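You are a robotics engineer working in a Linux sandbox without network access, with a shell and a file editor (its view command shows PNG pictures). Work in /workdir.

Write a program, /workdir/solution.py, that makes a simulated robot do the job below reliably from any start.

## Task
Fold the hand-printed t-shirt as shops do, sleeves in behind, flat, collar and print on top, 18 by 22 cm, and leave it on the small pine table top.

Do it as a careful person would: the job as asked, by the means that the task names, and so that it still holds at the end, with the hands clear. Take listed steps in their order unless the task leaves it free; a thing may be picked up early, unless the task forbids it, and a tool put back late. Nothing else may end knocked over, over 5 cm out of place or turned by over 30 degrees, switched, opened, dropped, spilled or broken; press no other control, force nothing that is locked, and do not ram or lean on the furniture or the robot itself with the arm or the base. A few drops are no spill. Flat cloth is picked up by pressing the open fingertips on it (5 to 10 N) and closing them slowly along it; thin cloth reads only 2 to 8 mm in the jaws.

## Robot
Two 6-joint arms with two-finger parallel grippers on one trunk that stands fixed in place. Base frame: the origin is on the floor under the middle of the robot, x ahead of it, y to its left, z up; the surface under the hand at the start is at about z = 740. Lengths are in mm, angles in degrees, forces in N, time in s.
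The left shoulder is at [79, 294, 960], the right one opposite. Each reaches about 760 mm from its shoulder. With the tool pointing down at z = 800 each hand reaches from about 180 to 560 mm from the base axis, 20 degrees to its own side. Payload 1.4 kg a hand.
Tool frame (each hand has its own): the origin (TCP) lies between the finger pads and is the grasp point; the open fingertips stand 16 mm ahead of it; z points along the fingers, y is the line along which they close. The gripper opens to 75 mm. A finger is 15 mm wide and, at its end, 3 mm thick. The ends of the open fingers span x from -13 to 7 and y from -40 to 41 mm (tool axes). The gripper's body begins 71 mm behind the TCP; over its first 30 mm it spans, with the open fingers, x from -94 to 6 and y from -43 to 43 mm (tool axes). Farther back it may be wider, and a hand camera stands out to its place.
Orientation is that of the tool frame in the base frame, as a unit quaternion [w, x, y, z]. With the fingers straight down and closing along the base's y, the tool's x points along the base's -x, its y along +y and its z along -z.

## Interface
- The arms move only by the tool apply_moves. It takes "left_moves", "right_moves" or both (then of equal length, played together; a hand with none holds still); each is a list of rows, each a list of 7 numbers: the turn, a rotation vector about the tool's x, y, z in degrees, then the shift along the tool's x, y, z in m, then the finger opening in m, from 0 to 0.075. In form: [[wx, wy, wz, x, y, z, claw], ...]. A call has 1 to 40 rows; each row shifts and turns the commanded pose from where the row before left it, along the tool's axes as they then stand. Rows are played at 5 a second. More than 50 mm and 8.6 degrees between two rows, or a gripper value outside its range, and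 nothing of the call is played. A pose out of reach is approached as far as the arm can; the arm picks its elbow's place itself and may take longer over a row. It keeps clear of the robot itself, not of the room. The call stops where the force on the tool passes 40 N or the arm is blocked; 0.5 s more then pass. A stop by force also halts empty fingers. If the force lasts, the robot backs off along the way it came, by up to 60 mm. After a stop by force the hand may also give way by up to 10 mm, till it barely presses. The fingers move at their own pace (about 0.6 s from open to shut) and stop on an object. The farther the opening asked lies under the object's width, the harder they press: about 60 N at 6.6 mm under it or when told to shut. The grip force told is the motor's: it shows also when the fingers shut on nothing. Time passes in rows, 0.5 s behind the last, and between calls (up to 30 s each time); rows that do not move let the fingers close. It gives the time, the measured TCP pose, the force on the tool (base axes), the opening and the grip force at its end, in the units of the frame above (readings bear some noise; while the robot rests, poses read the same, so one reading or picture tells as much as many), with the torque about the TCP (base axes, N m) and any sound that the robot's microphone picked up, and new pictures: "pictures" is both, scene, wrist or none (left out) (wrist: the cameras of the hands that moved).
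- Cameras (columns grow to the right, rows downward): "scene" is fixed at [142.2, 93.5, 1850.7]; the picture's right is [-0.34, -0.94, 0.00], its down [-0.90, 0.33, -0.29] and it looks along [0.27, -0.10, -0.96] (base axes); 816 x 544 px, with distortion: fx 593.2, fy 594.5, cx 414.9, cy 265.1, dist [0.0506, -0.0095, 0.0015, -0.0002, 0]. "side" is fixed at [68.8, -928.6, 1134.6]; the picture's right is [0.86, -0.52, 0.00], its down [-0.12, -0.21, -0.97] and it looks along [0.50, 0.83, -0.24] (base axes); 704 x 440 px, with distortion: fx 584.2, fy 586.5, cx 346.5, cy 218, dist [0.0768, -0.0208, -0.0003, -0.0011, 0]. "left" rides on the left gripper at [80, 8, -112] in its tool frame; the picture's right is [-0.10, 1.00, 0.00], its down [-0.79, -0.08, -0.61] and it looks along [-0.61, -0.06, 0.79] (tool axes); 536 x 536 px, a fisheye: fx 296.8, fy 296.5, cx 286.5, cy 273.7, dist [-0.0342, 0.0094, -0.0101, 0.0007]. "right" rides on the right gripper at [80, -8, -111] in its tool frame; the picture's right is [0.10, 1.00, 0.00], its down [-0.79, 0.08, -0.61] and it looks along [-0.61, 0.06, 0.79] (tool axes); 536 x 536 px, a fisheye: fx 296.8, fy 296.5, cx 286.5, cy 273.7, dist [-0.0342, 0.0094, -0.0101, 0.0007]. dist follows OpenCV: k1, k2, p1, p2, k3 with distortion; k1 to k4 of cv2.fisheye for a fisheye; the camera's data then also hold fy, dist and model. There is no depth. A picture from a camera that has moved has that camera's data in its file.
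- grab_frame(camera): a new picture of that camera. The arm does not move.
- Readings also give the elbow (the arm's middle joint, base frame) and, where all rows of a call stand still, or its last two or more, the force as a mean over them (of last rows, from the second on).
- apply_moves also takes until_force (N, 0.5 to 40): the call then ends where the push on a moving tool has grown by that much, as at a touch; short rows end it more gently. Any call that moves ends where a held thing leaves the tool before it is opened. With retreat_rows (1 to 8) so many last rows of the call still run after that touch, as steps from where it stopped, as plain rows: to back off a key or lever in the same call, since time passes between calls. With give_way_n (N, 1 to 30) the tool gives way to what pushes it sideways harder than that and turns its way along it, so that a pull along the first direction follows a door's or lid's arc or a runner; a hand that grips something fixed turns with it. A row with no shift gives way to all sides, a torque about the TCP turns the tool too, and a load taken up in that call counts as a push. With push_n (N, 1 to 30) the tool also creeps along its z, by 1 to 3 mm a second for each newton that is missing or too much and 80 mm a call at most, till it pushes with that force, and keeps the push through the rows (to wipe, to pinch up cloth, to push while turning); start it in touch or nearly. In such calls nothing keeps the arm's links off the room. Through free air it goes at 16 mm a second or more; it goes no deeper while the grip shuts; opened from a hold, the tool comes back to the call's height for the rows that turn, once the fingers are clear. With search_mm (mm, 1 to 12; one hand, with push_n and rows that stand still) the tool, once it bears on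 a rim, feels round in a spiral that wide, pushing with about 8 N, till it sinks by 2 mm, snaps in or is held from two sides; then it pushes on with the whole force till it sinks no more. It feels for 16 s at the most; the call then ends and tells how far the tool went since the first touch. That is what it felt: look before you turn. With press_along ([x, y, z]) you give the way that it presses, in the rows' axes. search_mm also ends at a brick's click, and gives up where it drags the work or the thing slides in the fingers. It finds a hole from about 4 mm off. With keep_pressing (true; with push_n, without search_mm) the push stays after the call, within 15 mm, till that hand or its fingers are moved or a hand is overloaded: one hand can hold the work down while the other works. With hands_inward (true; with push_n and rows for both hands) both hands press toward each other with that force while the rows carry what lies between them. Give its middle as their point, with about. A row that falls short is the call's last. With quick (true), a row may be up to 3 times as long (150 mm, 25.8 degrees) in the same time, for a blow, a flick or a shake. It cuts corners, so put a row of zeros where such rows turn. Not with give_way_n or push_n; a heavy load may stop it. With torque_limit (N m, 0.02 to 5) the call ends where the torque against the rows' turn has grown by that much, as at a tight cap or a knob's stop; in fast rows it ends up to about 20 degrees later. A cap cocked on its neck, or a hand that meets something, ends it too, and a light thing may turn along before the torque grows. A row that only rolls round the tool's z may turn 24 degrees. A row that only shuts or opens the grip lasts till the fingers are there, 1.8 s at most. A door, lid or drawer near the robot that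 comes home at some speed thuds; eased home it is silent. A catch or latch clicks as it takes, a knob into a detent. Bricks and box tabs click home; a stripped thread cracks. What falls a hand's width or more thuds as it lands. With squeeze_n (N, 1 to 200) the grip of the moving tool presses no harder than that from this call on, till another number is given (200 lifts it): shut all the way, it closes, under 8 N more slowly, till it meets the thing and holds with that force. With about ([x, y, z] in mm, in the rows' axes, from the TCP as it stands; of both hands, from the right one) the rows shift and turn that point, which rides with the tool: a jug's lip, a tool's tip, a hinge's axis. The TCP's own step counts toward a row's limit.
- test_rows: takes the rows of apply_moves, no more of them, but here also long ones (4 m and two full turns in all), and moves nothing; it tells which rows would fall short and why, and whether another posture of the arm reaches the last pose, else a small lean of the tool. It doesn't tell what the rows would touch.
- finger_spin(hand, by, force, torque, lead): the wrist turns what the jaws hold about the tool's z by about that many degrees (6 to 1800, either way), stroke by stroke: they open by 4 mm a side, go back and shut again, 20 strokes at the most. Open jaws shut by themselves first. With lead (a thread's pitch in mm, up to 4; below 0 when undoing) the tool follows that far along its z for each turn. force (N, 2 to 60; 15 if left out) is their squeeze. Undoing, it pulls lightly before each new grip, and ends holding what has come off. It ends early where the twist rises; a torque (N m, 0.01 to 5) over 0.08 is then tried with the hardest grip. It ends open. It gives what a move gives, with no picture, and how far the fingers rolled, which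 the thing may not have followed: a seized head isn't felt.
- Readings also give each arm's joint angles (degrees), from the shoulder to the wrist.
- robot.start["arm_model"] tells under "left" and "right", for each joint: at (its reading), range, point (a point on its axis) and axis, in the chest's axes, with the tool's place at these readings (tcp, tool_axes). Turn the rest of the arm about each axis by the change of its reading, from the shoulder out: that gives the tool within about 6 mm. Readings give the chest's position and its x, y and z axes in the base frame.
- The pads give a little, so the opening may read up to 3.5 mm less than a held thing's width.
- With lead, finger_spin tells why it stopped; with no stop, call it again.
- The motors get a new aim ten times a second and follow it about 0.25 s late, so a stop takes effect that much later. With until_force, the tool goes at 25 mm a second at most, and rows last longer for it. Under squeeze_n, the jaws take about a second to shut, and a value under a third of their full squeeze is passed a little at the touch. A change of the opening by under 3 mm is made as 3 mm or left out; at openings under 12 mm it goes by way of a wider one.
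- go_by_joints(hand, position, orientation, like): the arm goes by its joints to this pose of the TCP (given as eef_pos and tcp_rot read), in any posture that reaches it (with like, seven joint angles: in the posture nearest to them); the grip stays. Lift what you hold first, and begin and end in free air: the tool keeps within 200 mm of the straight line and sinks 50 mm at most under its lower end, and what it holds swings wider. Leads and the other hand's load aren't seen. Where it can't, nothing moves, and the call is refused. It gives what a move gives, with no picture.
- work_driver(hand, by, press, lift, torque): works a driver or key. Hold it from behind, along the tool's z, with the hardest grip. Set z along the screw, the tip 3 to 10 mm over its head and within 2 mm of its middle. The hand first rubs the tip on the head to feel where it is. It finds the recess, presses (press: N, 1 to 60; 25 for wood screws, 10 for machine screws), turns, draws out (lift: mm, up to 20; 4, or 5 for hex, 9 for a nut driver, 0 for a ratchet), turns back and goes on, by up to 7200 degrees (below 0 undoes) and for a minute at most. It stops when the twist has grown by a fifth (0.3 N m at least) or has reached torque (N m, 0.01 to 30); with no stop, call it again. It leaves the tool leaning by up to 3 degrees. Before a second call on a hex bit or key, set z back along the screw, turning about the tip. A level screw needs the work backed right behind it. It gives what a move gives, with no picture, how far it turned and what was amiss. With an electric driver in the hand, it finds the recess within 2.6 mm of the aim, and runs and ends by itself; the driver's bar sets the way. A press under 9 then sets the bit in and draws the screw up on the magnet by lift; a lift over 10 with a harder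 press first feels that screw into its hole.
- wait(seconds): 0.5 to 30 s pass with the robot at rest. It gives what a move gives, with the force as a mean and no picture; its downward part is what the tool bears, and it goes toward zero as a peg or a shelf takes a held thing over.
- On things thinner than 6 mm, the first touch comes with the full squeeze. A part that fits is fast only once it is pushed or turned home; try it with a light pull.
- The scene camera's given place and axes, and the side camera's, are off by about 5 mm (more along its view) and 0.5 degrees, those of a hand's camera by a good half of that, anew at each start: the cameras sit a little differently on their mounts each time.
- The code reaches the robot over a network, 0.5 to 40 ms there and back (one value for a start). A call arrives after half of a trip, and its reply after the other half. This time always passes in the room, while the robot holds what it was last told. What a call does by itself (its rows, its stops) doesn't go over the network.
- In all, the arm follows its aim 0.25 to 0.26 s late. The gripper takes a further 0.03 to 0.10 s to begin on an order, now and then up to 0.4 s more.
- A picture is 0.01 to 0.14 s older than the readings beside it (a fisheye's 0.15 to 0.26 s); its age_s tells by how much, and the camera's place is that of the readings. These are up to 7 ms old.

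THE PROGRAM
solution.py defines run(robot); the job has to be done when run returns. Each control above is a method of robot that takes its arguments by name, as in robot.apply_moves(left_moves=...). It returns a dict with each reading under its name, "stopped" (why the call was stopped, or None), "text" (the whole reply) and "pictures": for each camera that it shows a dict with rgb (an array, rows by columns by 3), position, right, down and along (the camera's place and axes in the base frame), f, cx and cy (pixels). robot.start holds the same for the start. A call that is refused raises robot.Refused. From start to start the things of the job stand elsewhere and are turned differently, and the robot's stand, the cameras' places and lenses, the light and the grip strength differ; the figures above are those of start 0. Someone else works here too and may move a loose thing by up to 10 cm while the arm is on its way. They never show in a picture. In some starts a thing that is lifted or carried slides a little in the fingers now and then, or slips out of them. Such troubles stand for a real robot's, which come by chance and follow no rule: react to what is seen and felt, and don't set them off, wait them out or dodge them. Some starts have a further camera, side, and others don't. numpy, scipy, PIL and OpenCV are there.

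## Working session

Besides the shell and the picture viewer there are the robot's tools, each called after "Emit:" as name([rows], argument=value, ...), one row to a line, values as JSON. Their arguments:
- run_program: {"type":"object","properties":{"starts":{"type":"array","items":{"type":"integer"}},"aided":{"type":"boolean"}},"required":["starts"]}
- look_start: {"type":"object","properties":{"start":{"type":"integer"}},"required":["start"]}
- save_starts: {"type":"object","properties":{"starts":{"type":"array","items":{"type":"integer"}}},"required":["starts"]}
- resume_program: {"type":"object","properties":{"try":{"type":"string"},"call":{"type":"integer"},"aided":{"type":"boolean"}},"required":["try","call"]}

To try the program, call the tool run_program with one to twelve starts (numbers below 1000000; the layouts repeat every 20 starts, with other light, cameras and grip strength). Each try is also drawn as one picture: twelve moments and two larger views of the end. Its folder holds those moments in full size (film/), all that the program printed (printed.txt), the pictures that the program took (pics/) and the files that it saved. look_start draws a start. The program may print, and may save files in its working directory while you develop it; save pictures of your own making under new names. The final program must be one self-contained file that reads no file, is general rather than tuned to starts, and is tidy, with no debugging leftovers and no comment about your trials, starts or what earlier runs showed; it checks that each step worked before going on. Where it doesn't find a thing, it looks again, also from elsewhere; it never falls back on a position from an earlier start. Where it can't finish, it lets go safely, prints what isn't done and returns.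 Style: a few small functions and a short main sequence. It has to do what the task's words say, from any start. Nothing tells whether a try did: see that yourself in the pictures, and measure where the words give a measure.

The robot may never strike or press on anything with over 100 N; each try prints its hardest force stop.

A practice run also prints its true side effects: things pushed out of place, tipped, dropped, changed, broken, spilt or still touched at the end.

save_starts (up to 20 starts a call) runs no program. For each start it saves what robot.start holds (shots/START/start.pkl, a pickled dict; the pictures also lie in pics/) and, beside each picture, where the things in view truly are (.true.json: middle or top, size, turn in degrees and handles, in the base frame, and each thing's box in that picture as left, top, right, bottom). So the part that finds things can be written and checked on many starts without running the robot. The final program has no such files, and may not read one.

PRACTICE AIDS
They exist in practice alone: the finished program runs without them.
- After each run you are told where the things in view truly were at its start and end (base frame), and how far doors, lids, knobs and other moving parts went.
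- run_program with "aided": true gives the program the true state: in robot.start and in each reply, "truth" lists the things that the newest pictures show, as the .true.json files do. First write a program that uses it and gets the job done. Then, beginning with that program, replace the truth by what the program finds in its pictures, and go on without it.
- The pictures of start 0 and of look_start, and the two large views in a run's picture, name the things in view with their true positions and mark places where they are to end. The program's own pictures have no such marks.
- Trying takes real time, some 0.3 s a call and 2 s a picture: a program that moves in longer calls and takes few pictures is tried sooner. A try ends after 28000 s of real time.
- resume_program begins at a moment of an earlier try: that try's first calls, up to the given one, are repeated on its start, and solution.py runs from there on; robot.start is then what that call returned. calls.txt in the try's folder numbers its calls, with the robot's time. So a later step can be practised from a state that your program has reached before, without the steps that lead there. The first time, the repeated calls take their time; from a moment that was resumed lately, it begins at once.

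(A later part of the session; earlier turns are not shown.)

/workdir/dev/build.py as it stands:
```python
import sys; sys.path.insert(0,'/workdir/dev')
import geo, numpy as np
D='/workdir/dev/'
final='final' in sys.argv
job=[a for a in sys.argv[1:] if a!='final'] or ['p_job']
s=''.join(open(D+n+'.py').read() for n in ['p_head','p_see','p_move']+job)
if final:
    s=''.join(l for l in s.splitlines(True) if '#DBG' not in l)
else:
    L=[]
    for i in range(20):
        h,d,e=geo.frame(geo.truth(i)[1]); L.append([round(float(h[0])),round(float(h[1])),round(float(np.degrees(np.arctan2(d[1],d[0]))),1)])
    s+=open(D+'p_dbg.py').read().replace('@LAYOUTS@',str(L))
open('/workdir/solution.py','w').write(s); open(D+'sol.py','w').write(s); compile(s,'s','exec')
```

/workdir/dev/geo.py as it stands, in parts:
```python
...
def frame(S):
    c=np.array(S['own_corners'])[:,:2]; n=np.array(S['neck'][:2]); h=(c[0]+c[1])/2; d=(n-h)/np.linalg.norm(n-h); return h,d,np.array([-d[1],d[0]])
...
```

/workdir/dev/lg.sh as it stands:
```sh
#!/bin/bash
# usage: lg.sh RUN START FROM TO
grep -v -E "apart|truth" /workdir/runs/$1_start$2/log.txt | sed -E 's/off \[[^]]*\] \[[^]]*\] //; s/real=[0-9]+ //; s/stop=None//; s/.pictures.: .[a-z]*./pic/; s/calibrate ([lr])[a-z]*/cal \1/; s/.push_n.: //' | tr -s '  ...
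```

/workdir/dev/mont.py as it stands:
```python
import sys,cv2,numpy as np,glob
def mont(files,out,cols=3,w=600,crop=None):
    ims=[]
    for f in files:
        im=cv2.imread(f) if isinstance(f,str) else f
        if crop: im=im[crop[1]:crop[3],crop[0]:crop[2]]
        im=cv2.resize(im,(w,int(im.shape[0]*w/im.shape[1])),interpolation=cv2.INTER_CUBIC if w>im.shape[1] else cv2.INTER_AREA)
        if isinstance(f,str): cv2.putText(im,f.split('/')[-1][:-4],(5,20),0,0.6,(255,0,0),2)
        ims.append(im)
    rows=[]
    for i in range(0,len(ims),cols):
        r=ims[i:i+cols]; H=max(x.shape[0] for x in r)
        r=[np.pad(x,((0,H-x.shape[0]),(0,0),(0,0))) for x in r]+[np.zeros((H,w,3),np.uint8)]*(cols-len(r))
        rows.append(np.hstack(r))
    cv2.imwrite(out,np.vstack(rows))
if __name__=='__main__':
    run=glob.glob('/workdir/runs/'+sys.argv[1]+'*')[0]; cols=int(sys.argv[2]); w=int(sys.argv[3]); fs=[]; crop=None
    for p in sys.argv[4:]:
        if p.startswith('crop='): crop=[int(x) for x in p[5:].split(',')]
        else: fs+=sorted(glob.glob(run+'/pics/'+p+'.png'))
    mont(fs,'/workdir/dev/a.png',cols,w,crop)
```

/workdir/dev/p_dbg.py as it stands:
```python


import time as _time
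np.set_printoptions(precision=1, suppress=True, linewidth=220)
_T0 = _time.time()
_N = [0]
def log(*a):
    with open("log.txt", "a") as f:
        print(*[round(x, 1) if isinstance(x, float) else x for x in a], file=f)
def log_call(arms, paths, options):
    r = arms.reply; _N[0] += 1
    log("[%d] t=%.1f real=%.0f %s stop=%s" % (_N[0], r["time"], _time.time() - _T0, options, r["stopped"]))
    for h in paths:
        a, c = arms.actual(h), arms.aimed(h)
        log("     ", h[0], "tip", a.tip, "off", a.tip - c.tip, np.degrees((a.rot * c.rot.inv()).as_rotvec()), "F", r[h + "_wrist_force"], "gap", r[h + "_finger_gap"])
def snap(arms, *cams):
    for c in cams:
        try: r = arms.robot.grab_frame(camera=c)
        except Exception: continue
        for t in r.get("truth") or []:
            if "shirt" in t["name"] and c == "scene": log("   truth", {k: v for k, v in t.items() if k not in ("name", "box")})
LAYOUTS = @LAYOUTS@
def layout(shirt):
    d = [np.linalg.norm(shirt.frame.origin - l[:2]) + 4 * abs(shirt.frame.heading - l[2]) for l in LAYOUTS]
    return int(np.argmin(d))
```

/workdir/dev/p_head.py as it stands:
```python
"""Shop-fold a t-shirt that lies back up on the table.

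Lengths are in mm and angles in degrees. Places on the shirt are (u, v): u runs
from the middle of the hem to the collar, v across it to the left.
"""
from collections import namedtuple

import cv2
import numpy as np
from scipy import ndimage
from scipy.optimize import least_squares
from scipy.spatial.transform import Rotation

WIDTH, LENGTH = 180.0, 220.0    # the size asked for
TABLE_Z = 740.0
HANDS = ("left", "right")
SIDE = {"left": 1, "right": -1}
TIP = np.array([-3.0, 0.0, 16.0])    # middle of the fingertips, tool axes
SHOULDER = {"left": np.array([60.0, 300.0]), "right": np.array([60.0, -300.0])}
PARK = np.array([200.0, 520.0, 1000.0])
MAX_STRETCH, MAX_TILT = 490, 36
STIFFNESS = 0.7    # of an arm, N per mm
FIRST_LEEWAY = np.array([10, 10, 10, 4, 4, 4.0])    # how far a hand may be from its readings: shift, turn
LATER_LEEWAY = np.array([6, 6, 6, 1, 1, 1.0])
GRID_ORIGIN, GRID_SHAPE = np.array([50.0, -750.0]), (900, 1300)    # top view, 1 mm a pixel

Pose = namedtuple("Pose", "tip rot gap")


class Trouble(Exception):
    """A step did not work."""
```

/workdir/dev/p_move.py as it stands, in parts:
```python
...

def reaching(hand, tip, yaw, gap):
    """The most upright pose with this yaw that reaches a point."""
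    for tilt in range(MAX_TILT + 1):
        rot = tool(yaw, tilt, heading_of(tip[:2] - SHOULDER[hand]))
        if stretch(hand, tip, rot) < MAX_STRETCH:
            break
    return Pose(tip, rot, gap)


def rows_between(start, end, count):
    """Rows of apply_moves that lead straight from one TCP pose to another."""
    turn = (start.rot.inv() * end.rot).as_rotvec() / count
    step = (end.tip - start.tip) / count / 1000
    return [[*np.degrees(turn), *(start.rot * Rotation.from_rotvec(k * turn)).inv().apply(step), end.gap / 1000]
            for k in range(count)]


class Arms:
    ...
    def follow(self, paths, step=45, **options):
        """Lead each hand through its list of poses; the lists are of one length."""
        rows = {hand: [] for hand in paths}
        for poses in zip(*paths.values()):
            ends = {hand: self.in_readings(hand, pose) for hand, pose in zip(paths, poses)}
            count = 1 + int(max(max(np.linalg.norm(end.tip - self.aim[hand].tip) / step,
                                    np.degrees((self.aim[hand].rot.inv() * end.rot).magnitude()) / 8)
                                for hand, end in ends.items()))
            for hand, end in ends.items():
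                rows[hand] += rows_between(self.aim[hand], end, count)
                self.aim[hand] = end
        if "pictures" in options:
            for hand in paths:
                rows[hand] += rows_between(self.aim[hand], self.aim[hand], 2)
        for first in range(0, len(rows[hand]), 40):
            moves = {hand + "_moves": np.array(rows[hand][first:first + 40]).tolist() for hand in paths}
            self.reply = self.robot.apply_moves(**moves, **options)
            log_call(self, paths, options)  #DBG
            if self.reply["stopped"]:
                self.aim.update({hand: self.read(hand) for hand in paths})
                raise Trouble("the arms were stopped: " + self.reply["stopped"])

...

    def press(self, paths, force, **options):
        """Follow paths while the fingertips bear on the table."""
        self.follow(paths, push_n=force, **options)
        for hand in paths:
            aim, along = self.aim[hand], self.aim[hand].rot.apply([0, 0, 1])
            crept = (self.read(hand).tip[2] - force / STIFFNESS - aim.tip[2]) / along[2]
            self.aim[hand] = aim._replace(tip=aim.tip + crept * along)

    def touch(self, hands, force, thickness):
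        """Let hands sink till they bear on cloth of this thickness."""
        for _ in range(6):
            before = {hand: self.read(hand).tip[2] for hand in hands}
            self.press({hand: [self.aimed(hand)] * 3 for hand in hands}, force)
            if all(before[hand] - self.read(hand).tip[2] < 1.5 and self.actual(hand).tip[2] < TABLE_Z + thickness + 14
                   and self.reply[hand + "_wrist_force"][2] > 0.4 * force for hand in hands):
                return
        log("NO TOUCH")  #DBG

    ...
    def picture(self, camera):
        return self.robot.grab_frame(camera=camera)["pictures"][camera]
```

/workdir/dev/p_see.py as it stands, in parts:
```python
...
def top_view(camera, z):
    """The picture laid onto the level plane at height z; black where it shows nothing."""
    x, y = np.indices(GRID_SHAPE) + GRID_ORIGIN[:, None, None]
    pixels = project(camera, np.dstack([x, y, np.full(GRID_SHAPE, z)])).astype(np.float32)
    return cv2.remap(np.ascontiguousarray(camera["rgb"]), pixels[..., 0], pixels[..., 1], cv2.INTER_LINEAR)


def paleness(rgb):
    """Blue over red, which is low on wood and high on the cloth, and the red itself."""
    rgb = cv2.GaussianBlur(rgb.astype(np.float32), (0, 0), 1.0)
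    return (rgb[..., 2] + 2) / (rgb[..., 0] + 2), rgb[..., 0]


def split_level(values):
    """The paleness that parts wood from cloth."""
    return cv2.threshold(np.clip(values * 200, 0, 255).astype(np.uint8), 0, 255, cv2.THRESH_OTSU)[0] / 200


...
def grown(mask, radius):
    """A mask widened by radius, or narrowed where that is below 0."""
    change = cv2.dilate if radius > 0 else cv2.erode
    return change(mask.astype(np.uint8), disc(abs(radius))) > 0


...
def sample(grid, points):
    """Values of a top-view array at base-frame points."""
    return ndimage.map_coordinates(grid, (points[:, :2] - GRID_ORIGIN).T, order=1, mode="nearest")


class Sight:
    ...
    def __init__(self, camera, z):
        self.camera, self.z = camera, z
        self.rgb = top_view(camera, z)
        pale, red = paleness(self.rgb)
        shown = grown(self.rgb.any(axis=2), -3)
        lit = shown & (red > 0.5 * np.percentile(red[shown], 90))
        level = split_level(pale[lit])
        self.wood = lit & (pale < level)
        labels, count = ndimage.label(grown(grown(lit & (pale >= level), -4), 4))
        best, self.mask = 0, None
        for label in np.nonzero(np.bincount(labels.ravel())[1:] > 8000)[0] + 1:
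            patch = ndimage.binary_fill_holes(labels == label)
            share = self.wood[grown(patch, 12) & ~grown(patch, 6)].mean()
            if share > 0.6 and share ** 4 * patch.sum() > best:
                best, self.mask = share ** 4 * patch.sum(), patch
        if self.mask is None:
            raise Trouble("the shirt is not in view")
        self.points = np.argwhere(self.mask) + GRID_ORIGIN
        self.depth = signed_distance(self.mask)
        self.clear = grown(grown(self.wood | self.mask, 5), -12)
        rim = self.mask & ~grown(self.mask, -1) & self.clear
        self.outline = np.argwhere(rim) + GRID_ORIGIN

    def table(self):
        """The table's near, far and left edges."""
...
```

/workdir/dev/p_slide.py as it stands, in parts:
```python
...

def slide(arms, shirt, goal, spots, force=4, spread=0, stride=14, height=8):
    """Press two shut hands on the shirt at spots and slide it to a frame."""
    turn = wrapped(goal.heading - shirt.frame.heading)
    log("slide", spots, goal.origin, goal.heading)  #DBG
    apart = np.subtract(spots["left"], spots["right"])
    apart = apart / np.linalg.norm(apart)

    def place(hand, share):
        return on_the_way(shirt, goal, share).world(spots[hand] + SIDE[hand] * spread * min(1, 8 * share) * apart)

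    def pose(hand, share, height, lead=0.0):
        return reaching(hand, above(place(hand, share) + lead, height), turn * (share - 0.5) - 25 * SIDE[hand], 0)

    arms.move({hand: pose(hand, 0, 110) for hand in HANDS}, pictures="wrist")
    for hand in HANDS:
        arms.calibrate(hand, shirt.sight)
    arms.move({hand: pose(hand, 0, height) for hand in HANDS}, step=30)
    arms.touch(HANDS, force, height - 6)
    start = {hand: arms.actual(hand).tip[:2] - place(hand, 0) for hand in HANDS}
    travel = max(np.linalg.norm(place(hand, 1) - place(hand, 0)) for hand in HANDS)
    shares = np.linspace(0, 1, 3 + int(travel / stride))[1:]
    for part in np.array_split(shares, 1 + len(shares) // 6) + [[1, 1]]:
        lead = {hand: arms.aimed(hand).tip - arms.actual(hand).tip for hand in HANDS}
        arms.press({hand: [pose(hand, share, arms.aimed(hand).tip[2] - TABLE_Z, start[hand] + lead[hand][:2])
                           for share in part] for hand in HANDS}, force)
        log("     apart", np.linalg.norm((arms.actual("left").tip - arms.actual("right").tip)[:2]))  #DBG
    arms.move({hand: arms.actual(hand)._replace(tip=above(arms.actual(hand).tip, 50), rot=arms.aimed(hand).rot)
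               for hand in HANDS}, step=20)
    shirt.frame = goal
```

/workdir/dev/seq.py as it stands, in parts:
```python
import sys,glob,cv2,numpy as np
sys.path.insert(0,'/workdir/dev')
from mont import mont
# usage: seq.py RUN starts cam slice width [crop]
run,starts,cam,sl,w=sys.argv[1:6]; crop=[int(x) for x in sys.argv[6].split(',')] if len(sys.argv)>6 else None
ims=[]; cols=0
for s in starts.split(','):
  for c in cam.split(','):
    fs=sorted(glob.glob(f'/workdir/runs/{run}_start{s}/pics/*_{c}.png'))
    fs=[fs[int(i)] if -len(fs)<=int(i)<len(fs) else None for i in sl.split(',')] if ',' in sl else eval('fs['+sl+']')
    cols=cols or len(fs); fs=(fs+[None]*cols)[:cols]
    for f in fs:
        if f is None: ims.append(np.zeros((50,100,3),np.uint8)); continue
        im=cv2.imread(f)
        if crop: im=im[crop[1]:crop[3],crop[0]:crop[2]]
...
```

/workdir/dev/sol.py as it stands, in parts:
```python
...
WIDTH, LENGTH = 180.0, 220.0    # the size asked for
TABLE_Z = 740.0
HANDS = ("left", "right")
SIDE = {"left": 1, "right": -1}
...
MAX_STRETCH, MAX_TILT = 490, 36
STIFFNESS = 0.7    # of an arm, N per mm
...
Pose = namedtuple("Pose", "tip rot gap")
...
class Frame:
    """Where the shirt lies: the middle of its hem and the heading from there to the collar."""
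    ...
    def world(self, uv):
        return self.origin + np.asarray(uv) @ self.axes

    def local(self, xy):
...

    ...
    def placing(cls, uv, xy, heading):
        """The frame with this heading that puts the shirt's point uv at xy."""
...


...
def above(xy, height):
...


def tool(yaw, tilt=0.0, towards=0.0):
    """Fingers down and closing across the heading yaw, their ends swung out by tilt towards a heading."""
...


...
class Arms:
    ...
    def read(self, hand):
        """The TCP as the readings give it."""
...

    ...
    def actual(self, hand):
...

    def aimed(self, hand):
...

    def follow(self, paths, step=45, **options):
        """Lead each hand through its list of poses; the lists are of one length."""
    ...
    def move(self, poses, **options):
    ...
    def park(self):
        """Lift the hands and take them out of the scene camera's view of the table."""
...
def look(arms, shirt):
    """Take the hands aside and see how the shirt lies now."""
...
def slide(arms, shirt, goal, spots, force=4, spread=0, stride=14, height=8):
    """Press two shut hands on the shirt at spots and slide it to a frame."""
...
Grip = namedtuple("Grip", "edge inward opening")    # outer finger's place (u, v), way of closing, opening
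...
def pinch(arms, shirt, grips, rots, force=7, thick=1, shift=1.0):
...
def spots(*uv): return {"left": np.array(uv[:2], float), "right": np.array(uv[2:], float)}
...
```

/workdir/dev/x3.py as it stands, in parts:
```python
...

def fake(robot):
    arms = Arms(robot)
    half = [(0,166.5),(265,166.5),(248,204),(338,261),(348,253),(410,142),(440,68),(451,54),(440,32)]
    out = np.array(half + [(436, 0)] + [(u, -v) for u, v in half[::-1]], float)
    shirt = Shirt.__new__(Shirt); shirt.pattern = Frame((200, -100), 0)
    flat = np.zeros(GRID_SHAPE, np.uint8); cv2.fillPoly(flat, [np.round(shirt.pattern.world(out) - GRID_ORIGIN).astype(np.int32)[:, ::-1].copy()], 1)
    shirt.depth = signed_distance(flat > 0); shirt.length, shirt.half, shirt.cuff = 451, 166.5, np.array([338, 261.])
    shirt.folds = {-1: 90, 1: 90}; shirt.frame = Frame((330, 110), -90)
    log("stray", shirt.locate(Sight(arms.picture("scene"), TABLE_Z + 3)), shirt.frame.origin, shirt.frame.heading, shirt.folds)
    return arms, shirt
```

```bash
cd /workdir; python3 - <<'E'
s=open('dev/x3.py').read()
s=s[s.index("def fake"):]
s=s.replace("def fake(robot):","def fake(robot, heading=-90):").replace("Frame((330, 110), -90)","Frame((330, 110), heading)")
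new='''
def edges_at(shirt, u):
    uv = shirt.frame.local(shirt.sight.points); v = uv[np.abs(uv[:, 0] - u) < 6, 1]
    return {-1: np.percentile(v, 0.5), 1: np.percentile(v, 99.5)}

def halve2(arms, shirt, P):
    F = shirt.frame
    side = {"left": -1, "right": 1}
    e = edges_at(shirt, shirt.length - 50); log("edges", e, edges_at(shirt, 20))
    out = F.heading + 180
    if P["sh"] == "across":
        grips = {h: Grip(np.array([shirt.length - P["uin"], e[side[h]] - side[h] * P["vin"]]), np.array([-1., 0]), P["fop"]) for h in HANDS}
        rots = {h: tool(out - 90 * SIDE[h], P["lean"], out - 90 * SIDE[h]) for h in HANDS}
    else:
        grips = {h: Grip(np.array([shirt.length - P["uin"], e[side[h]] - side[h] * P["vin"]]), np.array([0., -side[h]]), P["fop"]) for h in HANDS}
        rots = {h: tool(out, P["lean"], out) for h in HANDS}
    pinch(arms, shirt, grips, rots, P["force"], 3, P["shift"]); snap(arms, "side")
    at = {h: F.local(arms.actual(h).tip[:2]) for h in HANDS}
    held = grips["left"].edge[0] + grips["left"].inward[0] * P["fop"]
    r = held - 222
    drag = max(0, F.world([0, 0])[0] - 540)
    if P["sh"] != "across": rots = {h: tool(out) for h in HANDS}
    def pose(h, u, z): return Pose(above(F.world([u, at[h][1] + side[h] * P["taut"]]), z), rots[h], 0)
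    u0 = np.mean([at[h][0] for h in HANDS])
    fold = u0 - r + drag
    up = [(u0 + (drag * s * s) - r * (1 - np.cos(np.pi / 2 * s)), (r + 10) * np.sin(np.pi / 2 * s)) for s in np.linspace(0, 1, 9)[1:]]
    down = [(fold + (r - P["fslack"] * (a - 90) / 60) * np.cos(np.radians(a)), 15 + (r - 5) * np.sin(np.radians(a))) for a in np.linspace(90, P["fangle"], 7)[1:]]
    log("way", np.array(up + down)[[0, 7, -1]], drag)
    for part in (up[:4], up[4:], down[:3], down[3:]):
        arms.follow({h: [pose(h, *w) for w in part] for h in HANDS}, pictures="both"); snap(arms, "side")
    arms.move({h: arms.aimed(h)._replace(gap=65) for h in HANDS}, pictures="wrist"); snap(arms, "side")
    arms.move({h: arms.aimed(h)._replace(tip=above(arms.aimed(h).tip, 110)) for h in HANDS}, pictures="wrist")
    arms.park(); snap(arms, "side", "scene")

'''
open('dev/x3.py','w').write(new+s)
s=open('dev/p_dbg.py').read()
s=s.replace("    for h in paths:\n        a, c","    if 'short' in r['text']: log('   TEXT', r['text'][:400])\n    for h in paths:\n        a, c"); open('dev/p_dbg.py','w').write(s)
E
cat > dev/x3r.py <<'E'

def run(robot):
    try:
        arms, shirt = fake(robot)
        slide(arms, shirt, Frame.placing([450, 0], [255, 0], -180), spots(125, 0, 410, 0), 2, height=8)
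        look(arms, shirt)
        halve2(arms, shirt, dict(sh="across", vin=16, uin=30, fop=40, force=8, lean=26, shift=0.5, taut=0, fslack=15, fangle=160))
    except Exception:
        import traceback; log(traceback.format_exc())

E
python3 dev/build.py p_slide x2 x3 x3r
```

```text
(no output)
```

Emit:
resume_program(try="009_start3", call=73, aided=true)

```text
start 3: the program ran to its end; ended at 162 s after 44 calls; force stops 0; side effects: none; picture: runs/011_start3/film.png
truly, at the start (base frame, mm): small pine table top top [470.0, -39.0, 740.0], turned -90.0 degrees; hand-printed t-shirt middle [440.0, -80.0, 742.0], its own corners (two of the hem, then the upper outer ends) [[228.0, -271.0, 742.0], [192.0, 60.0, 742.0], [526.0, 183.0, 743.0], [582.0, -318.0, 743.0]], the middle of its top edge [642.0, -58.0, 742.0], 100% lying open
truly, at the end (base frame, mm): small pine table top top [470.0, -39.0, 740.0], turned -90.0 degrees; hand-printed t-shirt middle [500.0, -9.0, 754.0], its own corners (two of the hem, then the upper outer ends) [[651.0, 51.0, 756.0], [654.0, -26.0, 759.0], [468.0, 39.0, 752.0], [468.0, -34.0, 752.0]], the middle of its top edge [550.0, 16.0, 763.0], 32% lying open; red boat layer middle [295.0, -549.0, 791.0], turned -90.0 degrees; green dune layer middle [339.0, -549.0, 791.0], turned -90.0 degrees; yellow sky layer middle [379.0, -549.0, 791.0], turned -90.0 degrees; blue wave layer middle [421.0, -549.0, 791.0], turned -90.0 degrees; layer stand middle [400.0, -549.0, 751.0], turned -90.0 degrees; white window layer middle [461.0, -549.0, 791.0], turned -90.0 degrees; purple cliff layer middle [505.0, -549.0, 791.0], turned -90.0 degrees; tunnel card plinth middle [375.0, -739.0, 750.0], turned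 -90.0 degrees
```

```bash
cd /workdir; cat runs/011_start3/log.txt | grep -v "^ *[rl] tip\|stop=None\|apart" | cut -c1-200; grep grab runs/011_start3/calls.txt | tr '\n' ' '; python3 dev/seq.py 011 3 side ":" 400 130,130,530,440 4; cp dev/a.png dev/b.png;  python3 dev/ends.py 011 -6,-1 2 500 200,750,-250,250
```

```text
stray 7.6 [341.  110.7] -91.2 {-1: np.float64(86.33501043193557), 1: np.float64(97.25687022315532)}
slide {'left': array([125.,   0.]), 'right': array([410.,   0.])} [705.   0.] -180
calibrate left [-5.9  2.5  4.8  3.3  3.4  2.1] 454 None
calibrate right [-2.3 -1.3 -2.8  0.2  3.7  1.6] 260 None
look [682.2  55.7] -173.4 {-1: 48.5, 1: 132.5} stray 15.2
edges {-1: np.float64(-48.94262546717828), 1: np.float64(114.98603477582321)} {-1: np.float64(-62.21969373671818), 1: np.float64(131.10319436134543)}
calibrate left [-10.2  11.4  -5.1   3.4   3.9   2.5] 131 None
calibrate right [-10.8   0.7  -6.6  -1.1   2.8   2.2] 184 [-0.5  3.9  0. ]
calibrate left [-12.7  15.3  -6.4   2.8   3.3   2. ] 90 None
   miss left [ 0.3 -3.9  4. ]
calibrate right [-14.6   0.4  -5.6  -1.4   3.    2.2] 50 None
   miss right [-0.5 11.   0.7]
   GAPS [3.2, 3.8] moved [13, 20]
way [[383.4  33. ]
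 [367.5 169. ]
 [234.5  67.7]] 142.2
   truth {'centre': [500.0, -9.0, 754.0], 'corners': [[400.0, 63.0, 750.0], [438.0, -109.0, 749.0], [663.0, -88.0, 742.0], [644.0, 102.0, 753.0]], 'top_z': 792.0, 'own_corners': [[651.0, 51.0, 756.0],
4 4.2 s grab_frame 20 27.5 s grab_frame 39 57.0 s grab_frame 53 76.3 s grab_frame 73 106.5 s grab_frame 74 106.6 s grab_frame 92 133.4 s grab_frame 101 148.0 s grab_frame 103 149.8 s grab_frame 105 151.6 s grab_frame 107 153.2 s grab_frame 109 154.8 s grab_frame 111 156.3 s grab_frame 116 161.5 s grab_frame 117 161.6 s grab_frame 
```

View /workdir/dev/b.png

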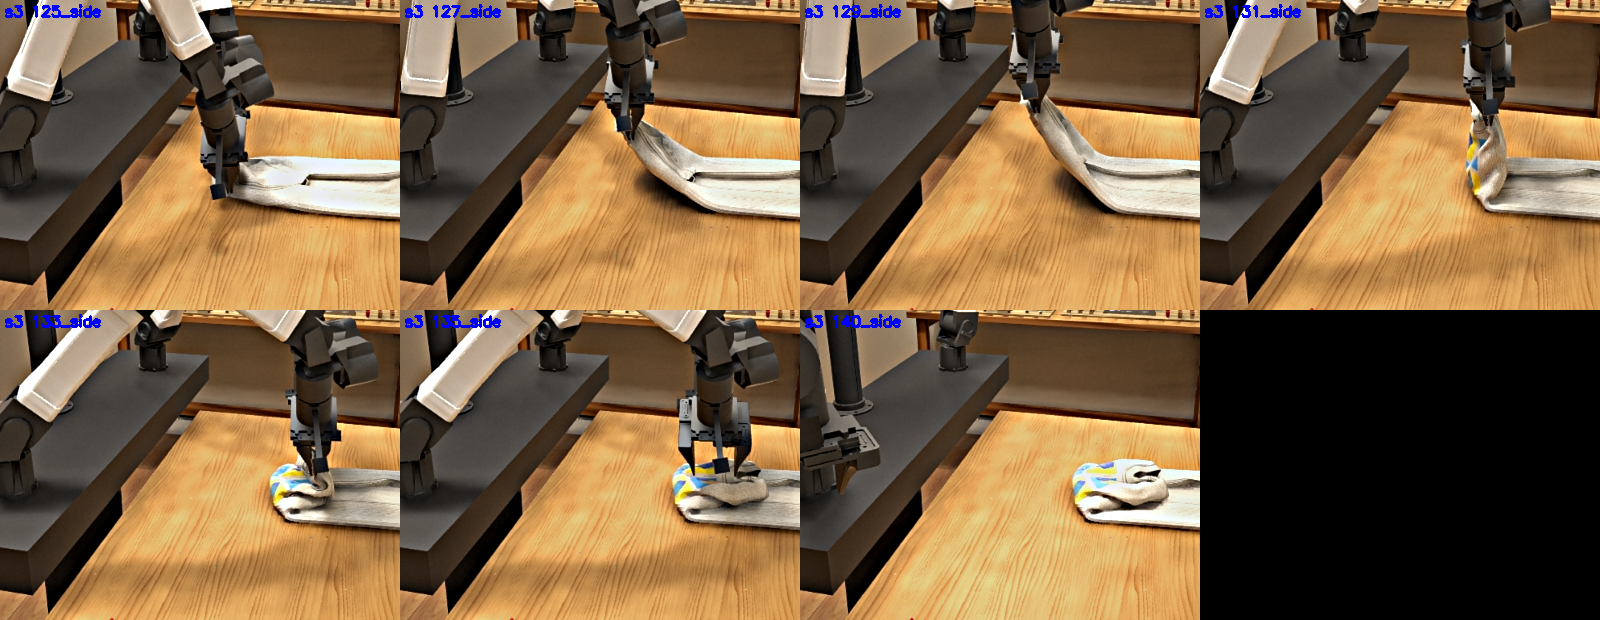

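View /workdir/dev/a.png

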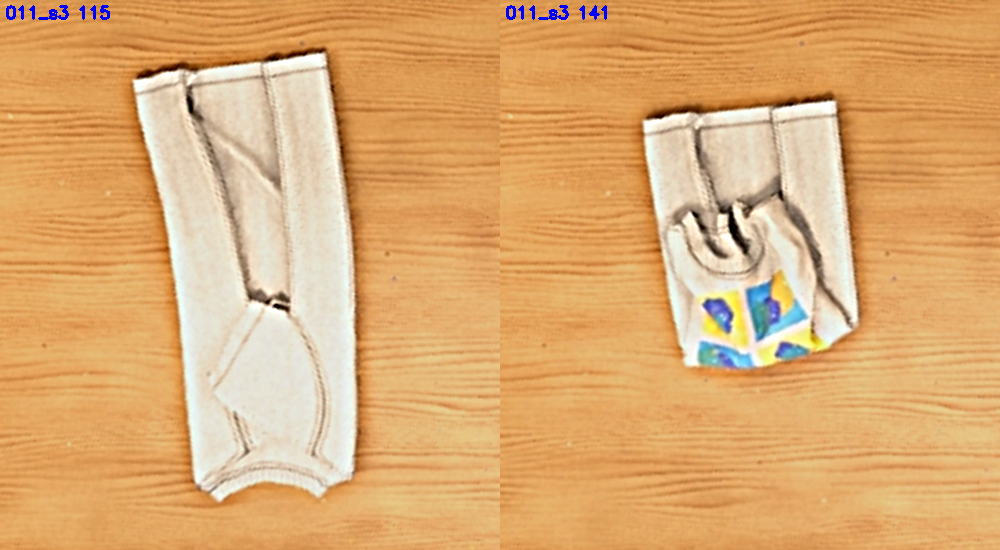

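```bash
cd /workdir; python3 dev/seq.py 011 3 left,right "-9:-1" 300 100,60,470,400 4; dev/lg.sh 011 3 17 40 190
```

```text
17 t=140.0 {pic}   l tip [283. 40.9 778. ] F [-1.4, -0.3, 1.0] gap 40.0  r tip [297. -87.7 776.8] F [0.5, -0.4, 0.5] gap 40.0 cal l [-10.2 11.4 -5.1 3.4 3.9 2.5] 131 None cal r [-10.8 0.7 -6
18 t=141.1 {}   l tip [277.6 45.4 752.5] F [0.0, 0.0, 1.1] gap 40.0  r tip [291.1 -90.1 751. ] F [0.1, 0.1, -0.1] gap 40.0
19 t=142.2 {8}   l tip [279.6 39.2 746.8] F [-1.6, 1.3, 1.2] gap 40.0  r tip [292.8 -86.9 742.5] F [-1.3, -1.6, 0.6] gap 40.0
20 t=143.3 {8}   l tip [282.8 34.4 745.6] F [-2.5, 3.6, 6.4] gap 40.0  r tip [297.5 -79.3 739.9] F [-2.1, -1.9, 5.0] gap 40.0
21 t=144.4 {8}   l tip [282.8 34.4 745.4] F [-1.5, 3.9, 8.8] gap 40.0  r tip [298.4 -77.8 739.8] F [-0.9, -2.5, 5.4] gap 40.0
22 t=145.6 {8, pic}   l tip [282.8 34.4 745.4] F [-2.7, 4.0, 8.5] gap 40.0  r tip [298.6 -77.4 739.7] F [-1.7, -3.3, 7.8] gap 40.0 cal l [-12.7 15.3 -6.4 2.8 3.3 2. ] 90 None  miss left [ 0.
23 t=148.0 {8, pic}   l tip [294.7 28.8 744. ] F [-1.1, 2.2, 8.1] gap 3.2  r tip [313.3 -66.8 743.9] F [-1.5, -1.2, 7.9] gap 3.8  GAPS [3.2, 3.8] moved [13, 20] way [[383.4 33. ]  [367.5 169
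24 t=149.8 {pic}   l tip [303.9 35.2 846.7] F [-0.3, 1.4, -0.8] gap 3.2  r tip [316.8 -70.2 850.2] F [-0.4, -1.4, -0.5] gap 3.8
25 t=151.5 {pic}   l tip [312.3 37.2 896.2] F [0.1, 1.9, -0.7] gap 3.2  r tip [325.3 -68.4 900.6] F [0.5, -1.4, 0.1] gap 3.8
26 t=153.1 {pic}   l tip [398.8 47. 876.3] F [-1.6, 2.1, -1.2] gap 3.2  r tip [411.5 -57.8 881. ] F [-0.5, -1.8, 0.8] gap 3.8
27 t=154.7 {pic}   l tip [443.1 52.7 804.8] F [-1.8, 1.9, 0.8] gap 3.2  r tip [455.8 -52.2 809.5] F [-2.1, -2.1, 0.8] gap 3.8
28 t=156.3 {pic}   l tip [444.1 53.9 804.3] F [-2.0, 1.8, -0.3] gap 65.0  r tip [457.1 -51.7 809.5] F [-0.9, -1.9, 0.3] gap 65.0
29 t=157.5 {pic}   l tip [442.1 55. 834.1] F [0.3, 1.6, -1.1] gap 65.0  r tip [455. -52.8 838.9] F [0.9, -1.3, -0.4] gap 65.0
30 t=158.2 {}   l tip [442.1 54.9 834.1] F [-0.6, 1.5, -1.1] gap 65.0  r tip [455.1 -52.8 838.9] F [1.0, -0.8, -0.5] gap 65.0 
```

View /workdir/dev/a.png

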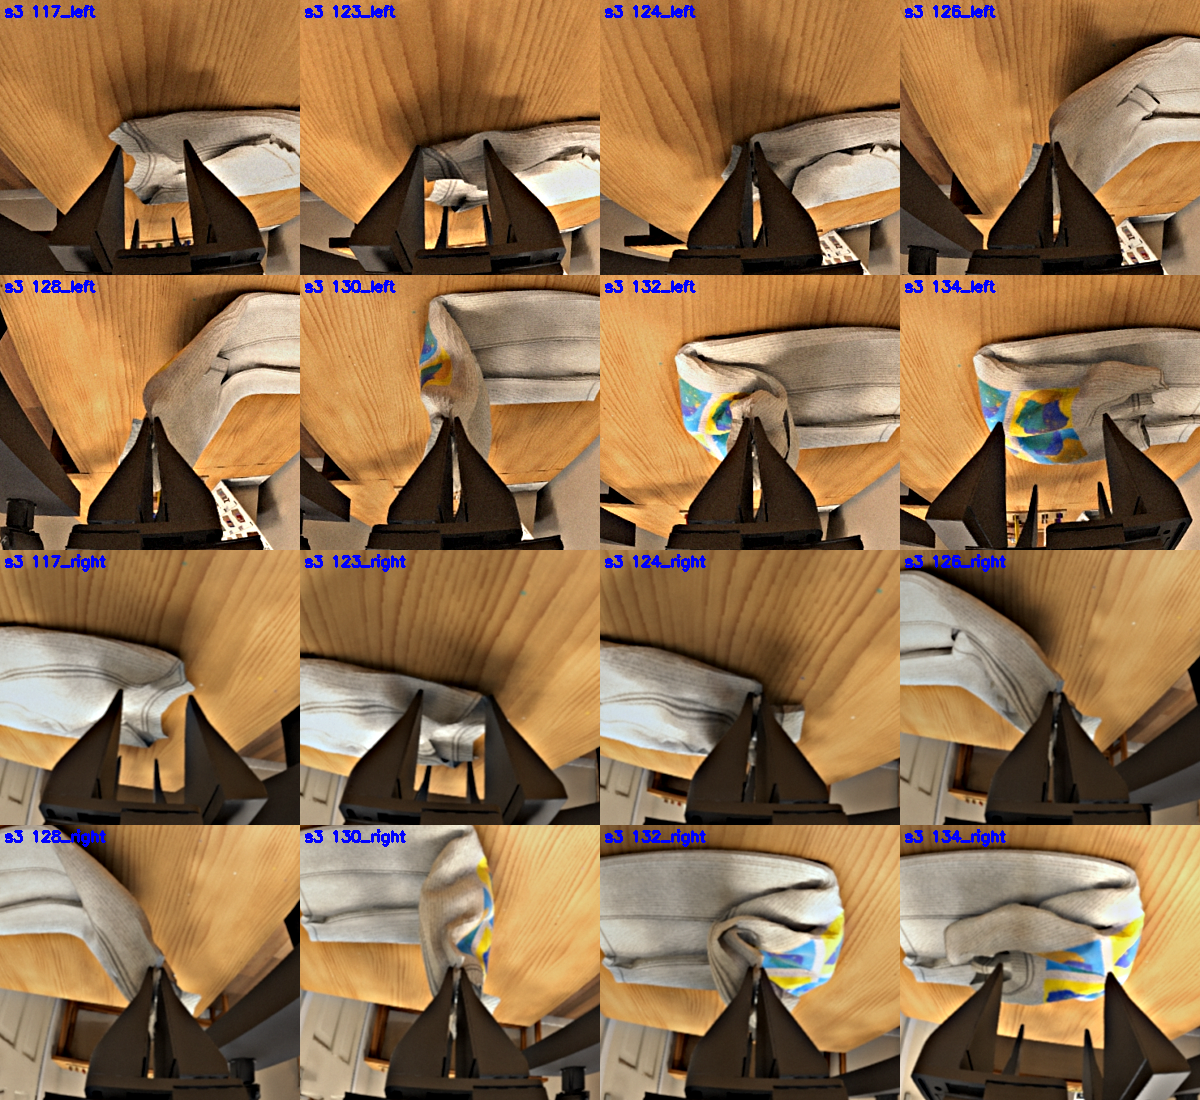

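```bash
cd /workdir; python3 - <<'E'
s=open('dev/p_move.py').read()
s=s.replace('''def reaching(hand, tip, yaw, gap):
    """The most upright pose with this yaw that reaches a point."""
    for tilt in range(MAX_TILT + 1):''','''def reaching(hand, tip, yaw, gap, least_tilt=0):
    """The most upright pose with this yaw that reaches a point."""
    for tilt in range(least_tilt, MAX_TILT + 1):''')
old=s[s.index("    def press(self"):s.index("    def touch(self")]
new='''    def press(self, paths, force, **options):
        """Follow paths while the fingertips bear on the table."""
        down = np.mean([self.aim[hand].rot.inv().apply([0, 0, -1]) for hand in paths], axis=0)
        self.follow(paths, push_n=force, press_along=(down / np.linalg.norm(down)).tolist(), **options)
        for hand in paths:
            aim, along = self.aim[hand], self.aim[hand].rot.apply(down)
            crept = (self.read(hand).tip[2] - force / STIFFNESS - aim.tip[2]) / along[2]
            self.aim[hand] = aim._replace(tip=aim.tip + crept * along)

'''
s=s.replace(old,new); open('dev/p_move.py','w').write(s)
s=open('dev/p_slide.py').read().replace("stride=14, height=8):","stride=14, height=8, tilt=0):").replace("- 25 * SIDE[hand], 0)","- 25 * SIDE[hand], 0, tilt)"); open('dev/p_slide.py','w').write(s)
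s=open('dev/p_see.py').read().replace("level = split_level(pale[lit])\n        self.wood","self.level = level = split_level(pale[lit])\n        self.wood"); open('dev/p_see.py','w').write(s)
s=open('dev/p_dbg.py').read().replace("_T0, options,","_T0, {k: v for k, v in options.items() if k != 'press_along'},"); open('dev/p_dbg.py','w').write(s)
s=open('dev/x3.py').read()
a=s.index("    r = held - 222"); b=s.index("    arms.move({h: arms.aimed(h)._replace(gap=65)")
s=s[:a]+'''    if P["sh"] != "across": rots = {h: tool(out) for h in HANDS}
    mid = (e[1] + e[-1]) / 2
    def pose(h, u, z, aside=0): return Pose(above(F.world([u, grips[h].edge[1] + side[h] * P["taut"] + aside]), z), rots[h], 0)
    u0 = np.mean([at[h][0] for h in HANDS])
    top = F.local([275, F.world([u0, mid])[1]])[0]
    up = [(u0 + (top - u0) * s * s - 30 * np.sin(np.pi * s), P["H"] * s) for s in np.linspace(0, 1, 9)[1:]]
    arms.follow({h: [pose(h, *w) for w in up] for h in HANDS}, pictures="wrist"); snap(arms, "side")
    hem = hem_now(arms, shirt)
    r = held - 222; fold = hem[0] + 222 + P["short"]; aside = hem[1] - mid
    log("hem", hem, F.world(hem), "aside", aside)
    down = [(fold + (r - P["fslack"] * (a - 90) / 60) * np.cos(np.radians(a)), 15 + (r - 5) * np.sin(np.radians(a)), aside) for a in np.linspace(90, P["fangle"], 8)]
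    for part in (down[:1], down[1:4], down[4:]):
        arms.follow({h: [pose(h, *w) for w in part] for h in HANDS}, step=25, pictures="wrist"); snap(arms, "side")
'''+s[b:]
s=s.replace("def halve2",'''def hem_now(arms, shirt):
    """The middle of the hem, in the shirt's last frame, after it has been dragged towards the collar."""
    pale, red = paleness(top_view(arms.picture("scene"), TABLE_Z + 4))
    uv = np.moveaxis(np.mgrid[-10:300, -200:200], 0, -1)
    cloth = sample(pale, shirt.frame.world(uv.reshape(-1, 2))).reshape(uv.shape[:2]) > shirt.sight.level
    cloth = grown(grown(cloth, -6), 6)
    first = np.argmax(cloth.sum(axis=1) > WIDTH / 2)
    return np.array([uv[first, 0, 0], np.median(uv[first + 15:first + 45, :, 1][cloth[first + 15:first + 45]])])

def halve2''')
open('dev/x3.py','w').write(s)
E
cat > dev/x3r.py <<'E'

def run(robot):
    try:
        arms, shirt = fake(robot)
        slide(arms, shirt, Frame.placing([450, 0], [255, 0], -180), spots(110, 62, 395, -58), 2, height=8, tilt=25)
        look(arms, shirt)
        halve2(arms, shirt, dict(sh="across", vin=12, uin=30, fop=40, force=8, lean=20, shift=0.5, taut=2, fslack=10, fangle=160, H=230, short=0))
    except Exception:
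        import traceback; log(traceback.format_exc())

E
python3 dev/build.py p_slide x2 x3 x3r
cat > dev/fin.sh <<'E'
#!/bin/bash
# usage: fin.sh RUN START : log digest + one sheet with side views and rectified scenes
cd /workdir
grep -v "^ *[rl] tip\|stop=None\|apart\|calibrate" runs/$1_start$2/log.txt | sed 's/np.float64//g; s/\([0-9]\.[0-9]\)[0-9]*/\1/g' | cut -c1-330
python3 dev/seq.py $1 $2 side "${3:--7:}" 330 170,130,530,440 4; cp dev/a.png dev/b.png
python3 dev/ends.py $1_start$2 ${4:--3,-2,-1} 3 440 190,750,-230,230
python3 -c "
import cv2,numpy as np
a=cv2.imread('dev/a.png');b=cv2.imread('dev/b.png');w=max(a.shape[1],b.shape[1]);cv2.imwrite('dev/a.png',np.vstack([np.pad(x,((0,0),(0,w-x.shape[1]),(0,0))) for x in (b,a)]))"
E
chmod +x dev/fin.sh
```

```text
(no output)
```

Emit:
resume_program(try="009_start3", call=73, aided=true)

```text
start 3: the program ran to its end; ended at 122 s after 10 calls; force stops 1, the hardest at 53 N; side effects: print tee is still touched; picture: runs/012_start3/film.png
truly, at the start (base frame, mm): small pine table top top [470.0, -39.0, 740.0], turned -90.0 degrees; hand-printed t-shirt middle [440.0, -80.0, 742.0], its own corners (two of the hem, then the upper outer ends) [[228.0, -271.0, 742.0], [192.0, 60.0, 742.0], [526.0, 183.0, 743.0], [582.0, -318.0, 743.0]], the middle of its top edge [642.0, -58.0, 742.0], 100% lying open
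truly, at the end (base frame, mm): small pine table top top [470.0, -39.0, 740.0], turned -90.0 degrees; hand-printed t-shirt middle [463.0, -89.0, 747.0], its own corners (two of the hem, then the upper outer ends) [[562.0, 121.0, 755.0], [622.0, 71.0, 758.0], [358.0, -136.0, 759.0], [425.0, -182.0, 756.0]], the middle of its top edge [337.0, -249.0, 742.0], 54% lying open; red boat layer middle [295.0, -549.0, 791.0], turned -90.0 degrees; green dune layer middle [339.0, -549.0, 791.0], turned -90.0 degrees
```

```bash
cd /workdir; dev/fin.sh 012 3; dev/lg.sh 012 3 17 30 130
```

```text
stray 7.6 [341.  110.7] -91.2 {-1: (86.3), 1: (97.2)}
slide {'left': array([110.,  62.]), 'right': array([395., -58.])} [705.   0.] -180
[9] t=122.1 real=80 {'push_n': 2} stop=stopped in row 2 (right hand): the force on the tool passed its limit at 53 N (the readings are from after the stop) (hand on the robot's body); the commanded pose is now the measured one
Traceback (most recent call last):
  File "solution.py", line 668, in run
    slide(arms, shirt, Frame.placing([450, 0], [255, 0], -180), spots(110, 62, 395, -58), 2, height=8, tilt=25)
    ~~~~~^^^^^^^^^^^^^^^^^^^^^^^^^^^^^^^^^^^^^^^^^^^^^^^^^^^^^^^^^^^^^^^^^^^^^^^^^^^^^^^^^^^^^^^^^^^^^^^^^^^^^^
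  File "solution.py", line 498, in slide
    arms.press({hand: [pose(hand, share, arms.aimed(hand).tip[2] - TABLE_Z, start[hand] + lead[hand][:2])
    ~~~~~~~~~~^^^^^^^^^^^^^^^^^^^^^^^^^^^^^^^^^^^^^^^^^^^^^^^^^^^^^^^^^^^^^^^^^^^^^^^^^^^^^^^^^^^^^^^^^^^
  File "solution.py", line 399, in press
    self.follow(paths, push_n=force, press_along=(down / np.linalg.norm(down)).tolist(), **options)
    ~~~~~~~~~~~^^^^^^^^^^^^^^^^^^^^^^^^^^^^^^^^^^^^^^^^^^^^^^^^^^^^^^^^^^^^^^^^^^^^^^^^^^^^^^^^^^^^
  File "solution.py", line 391, in follow
    raise Trouble("the arms were stopped: " + self.reply["stopped"])
<run_path>.Trouble: the arms were stopped: stopped in row 2 (right hand): the force on the tool passed its limit at 53 N (the readings are from after the stop) (hand on the robot's body); the commanded pose is now the measured one
Traceback (most recent call last):
  File "/workdir/dev/seq.py", line 19, in <module>
    mont(ims,'/workdir/dev/a.png',int(sys.argv[7]) if len(sys.argv)>7 else cols,int(w))
    ~~~~^^^^^^^^^^^^^^^^^^^^^^^^^^^^^^^^^^^^^^^^^^^^^^^^^^^^^^^^^^^^^^^^^^^^^^^^^^^^^^^
  File "/workdir/dev/mont.py", line 15, in mont
    cv2.imwrite(out,np.vstack(rows))
                    ~~~~~~~~~^^^^^^
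ValueError: need at least one array to concatenate
```

View /workdir/dev/a.png

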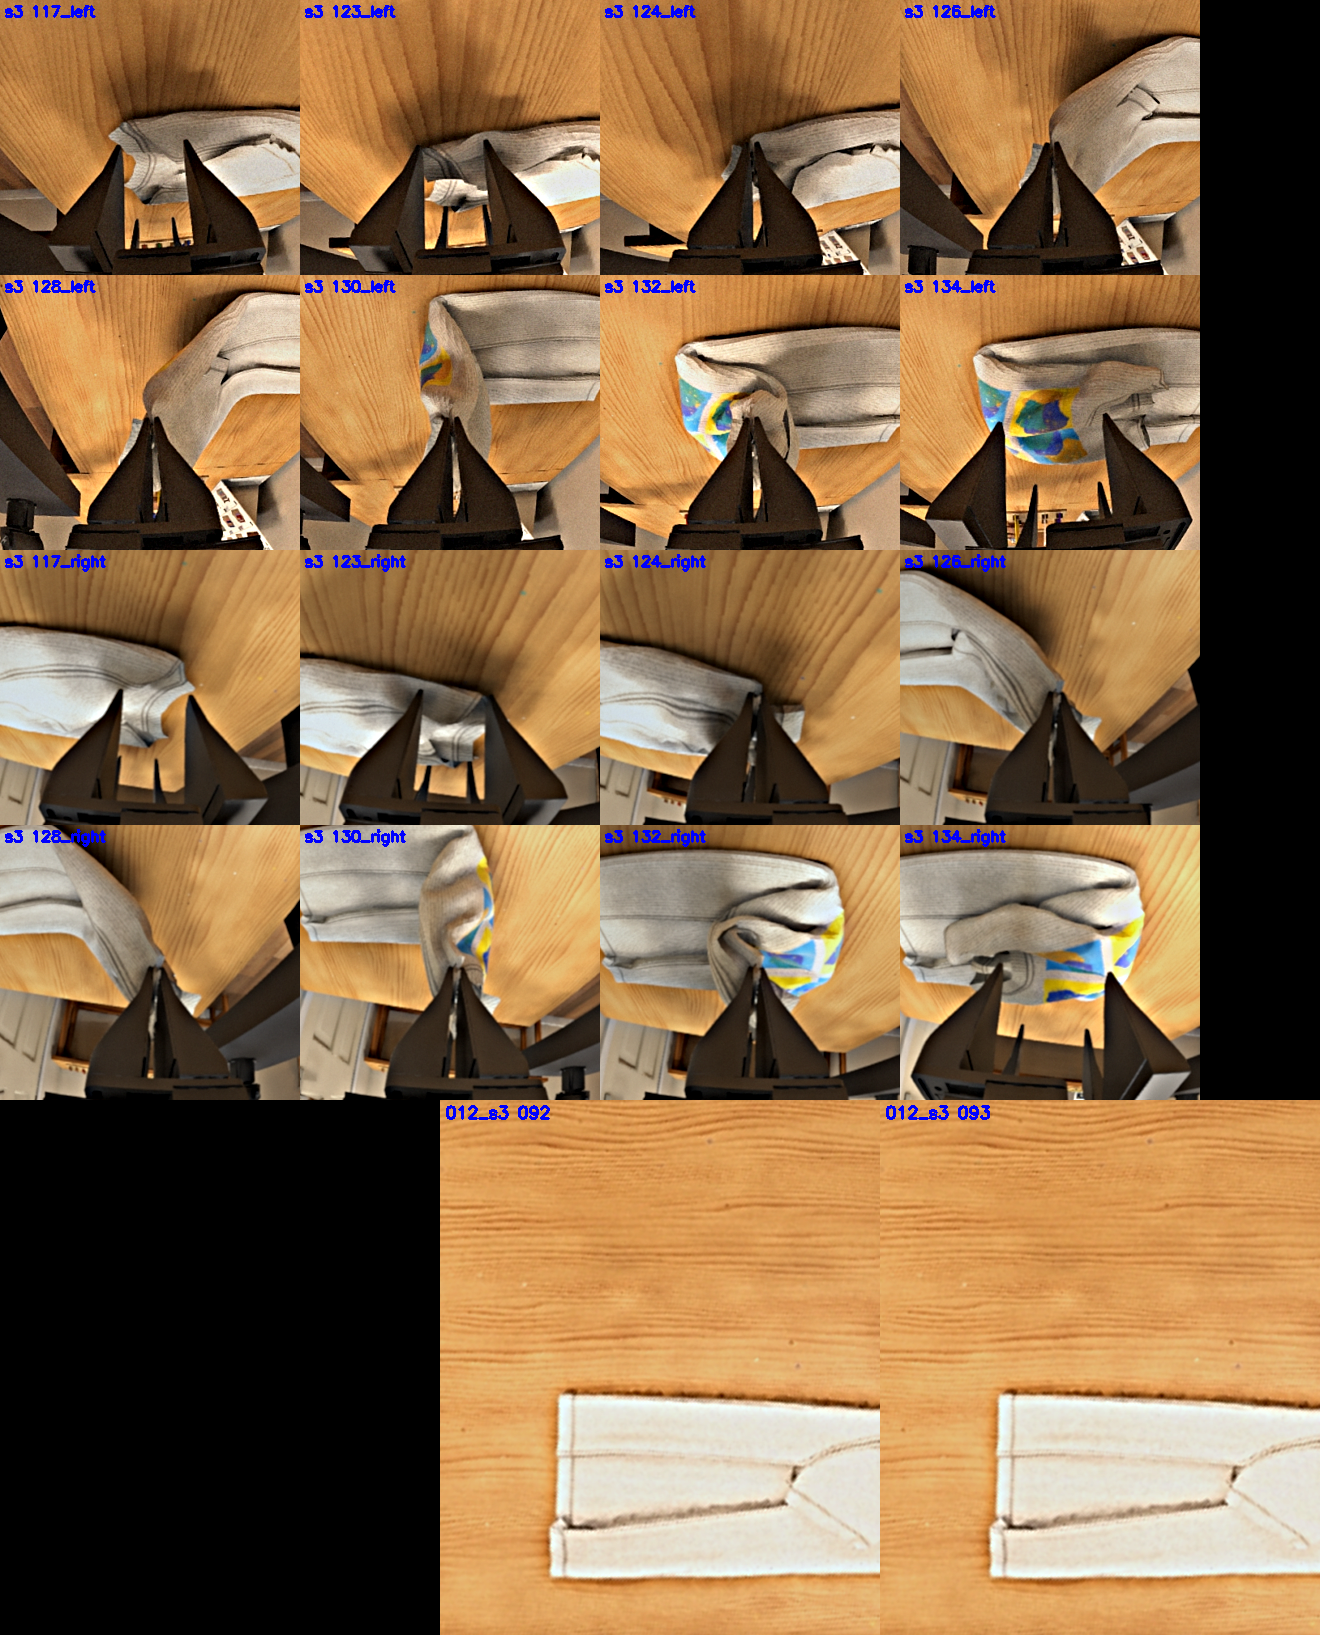

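```bash
cd /workdir; python3 - <<'E'
s=open('dev/p_slide.py').read().replace("turn * (share - 0.5) - 25 * SIDE[hand], 0, tilt)","turn * (share - 0.5) / 2 - 62 * SIDE[hand], 0, int(tilt * share ** 2))"); open('dev/p_slide.py','w').write(s)
s=open('dev/p_move.py').read()
s=s.replace('''            count = 1 + int(''','''            if any(near_stand(end) for end in ends.values()):
                raise Trouble("a hand would come too near the robot's stand")
            count = 1 + int(''')
s=s.replace('''def rows_between(''','''def near_stand(tcp):
    """Whether the hand's camera would be close to the plate that the arms stand on."""
    x, _, z = tcp.tip + tcp.rot.apply(CAMERA_END)
    return x < STAND_FRONT and z < STAND_TOP


def rows_between(''')
open('dev/p_move.py','w').write(s)
s=open('dev/p_head.py').read().replace("SHOULDER = {","CAMERA_END = np.array([105.0, 0.0, -112.0])    # outer end of a hand's camera, tool axes\nSTAND_FRONT, STAND_TOP = 145, 890    # with room to spare\nSHOULDER = {"); open('dev/p_head.py','w').write(s)
E
sed -i 's/tilt=25/tilt=28/' dev/x3r.py; sed -i 's/^python3 dev\/seq.py/rm -f dev\/a.png dev\/b.png; python3 dev\/seq.py/' dev/fin.sh; python3 dev/build.py p_slide x2 x3 x3r; dev/lg.sh 012 3 7 9 200 | cut -c1-260
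```

```text
7 t=119.7 {2}   l tip [523.7 -19.2 745.8] F [-5.9, 2.3, 3.1] gap 0.0  r tip [ 285.3 -155.7 768.3] F [13.1, -8.3, -0.1] gap 0.0
8 t=121.2 {2}   l tip [564.4 -31.7 747.9] F [-1.1, -0.1, 3.1] gap 0.0  r tip [291.9 -98.3 785.2] F [24.1, -15.0, -3.5] gap 0.0
9 t=122.1 {2} stop=stopped in row 2 (right hand): the force on the tool passed its limit at 53 N (the readings are from after the stop) (hand on the robot's body); the commanded pose is now the measur
```

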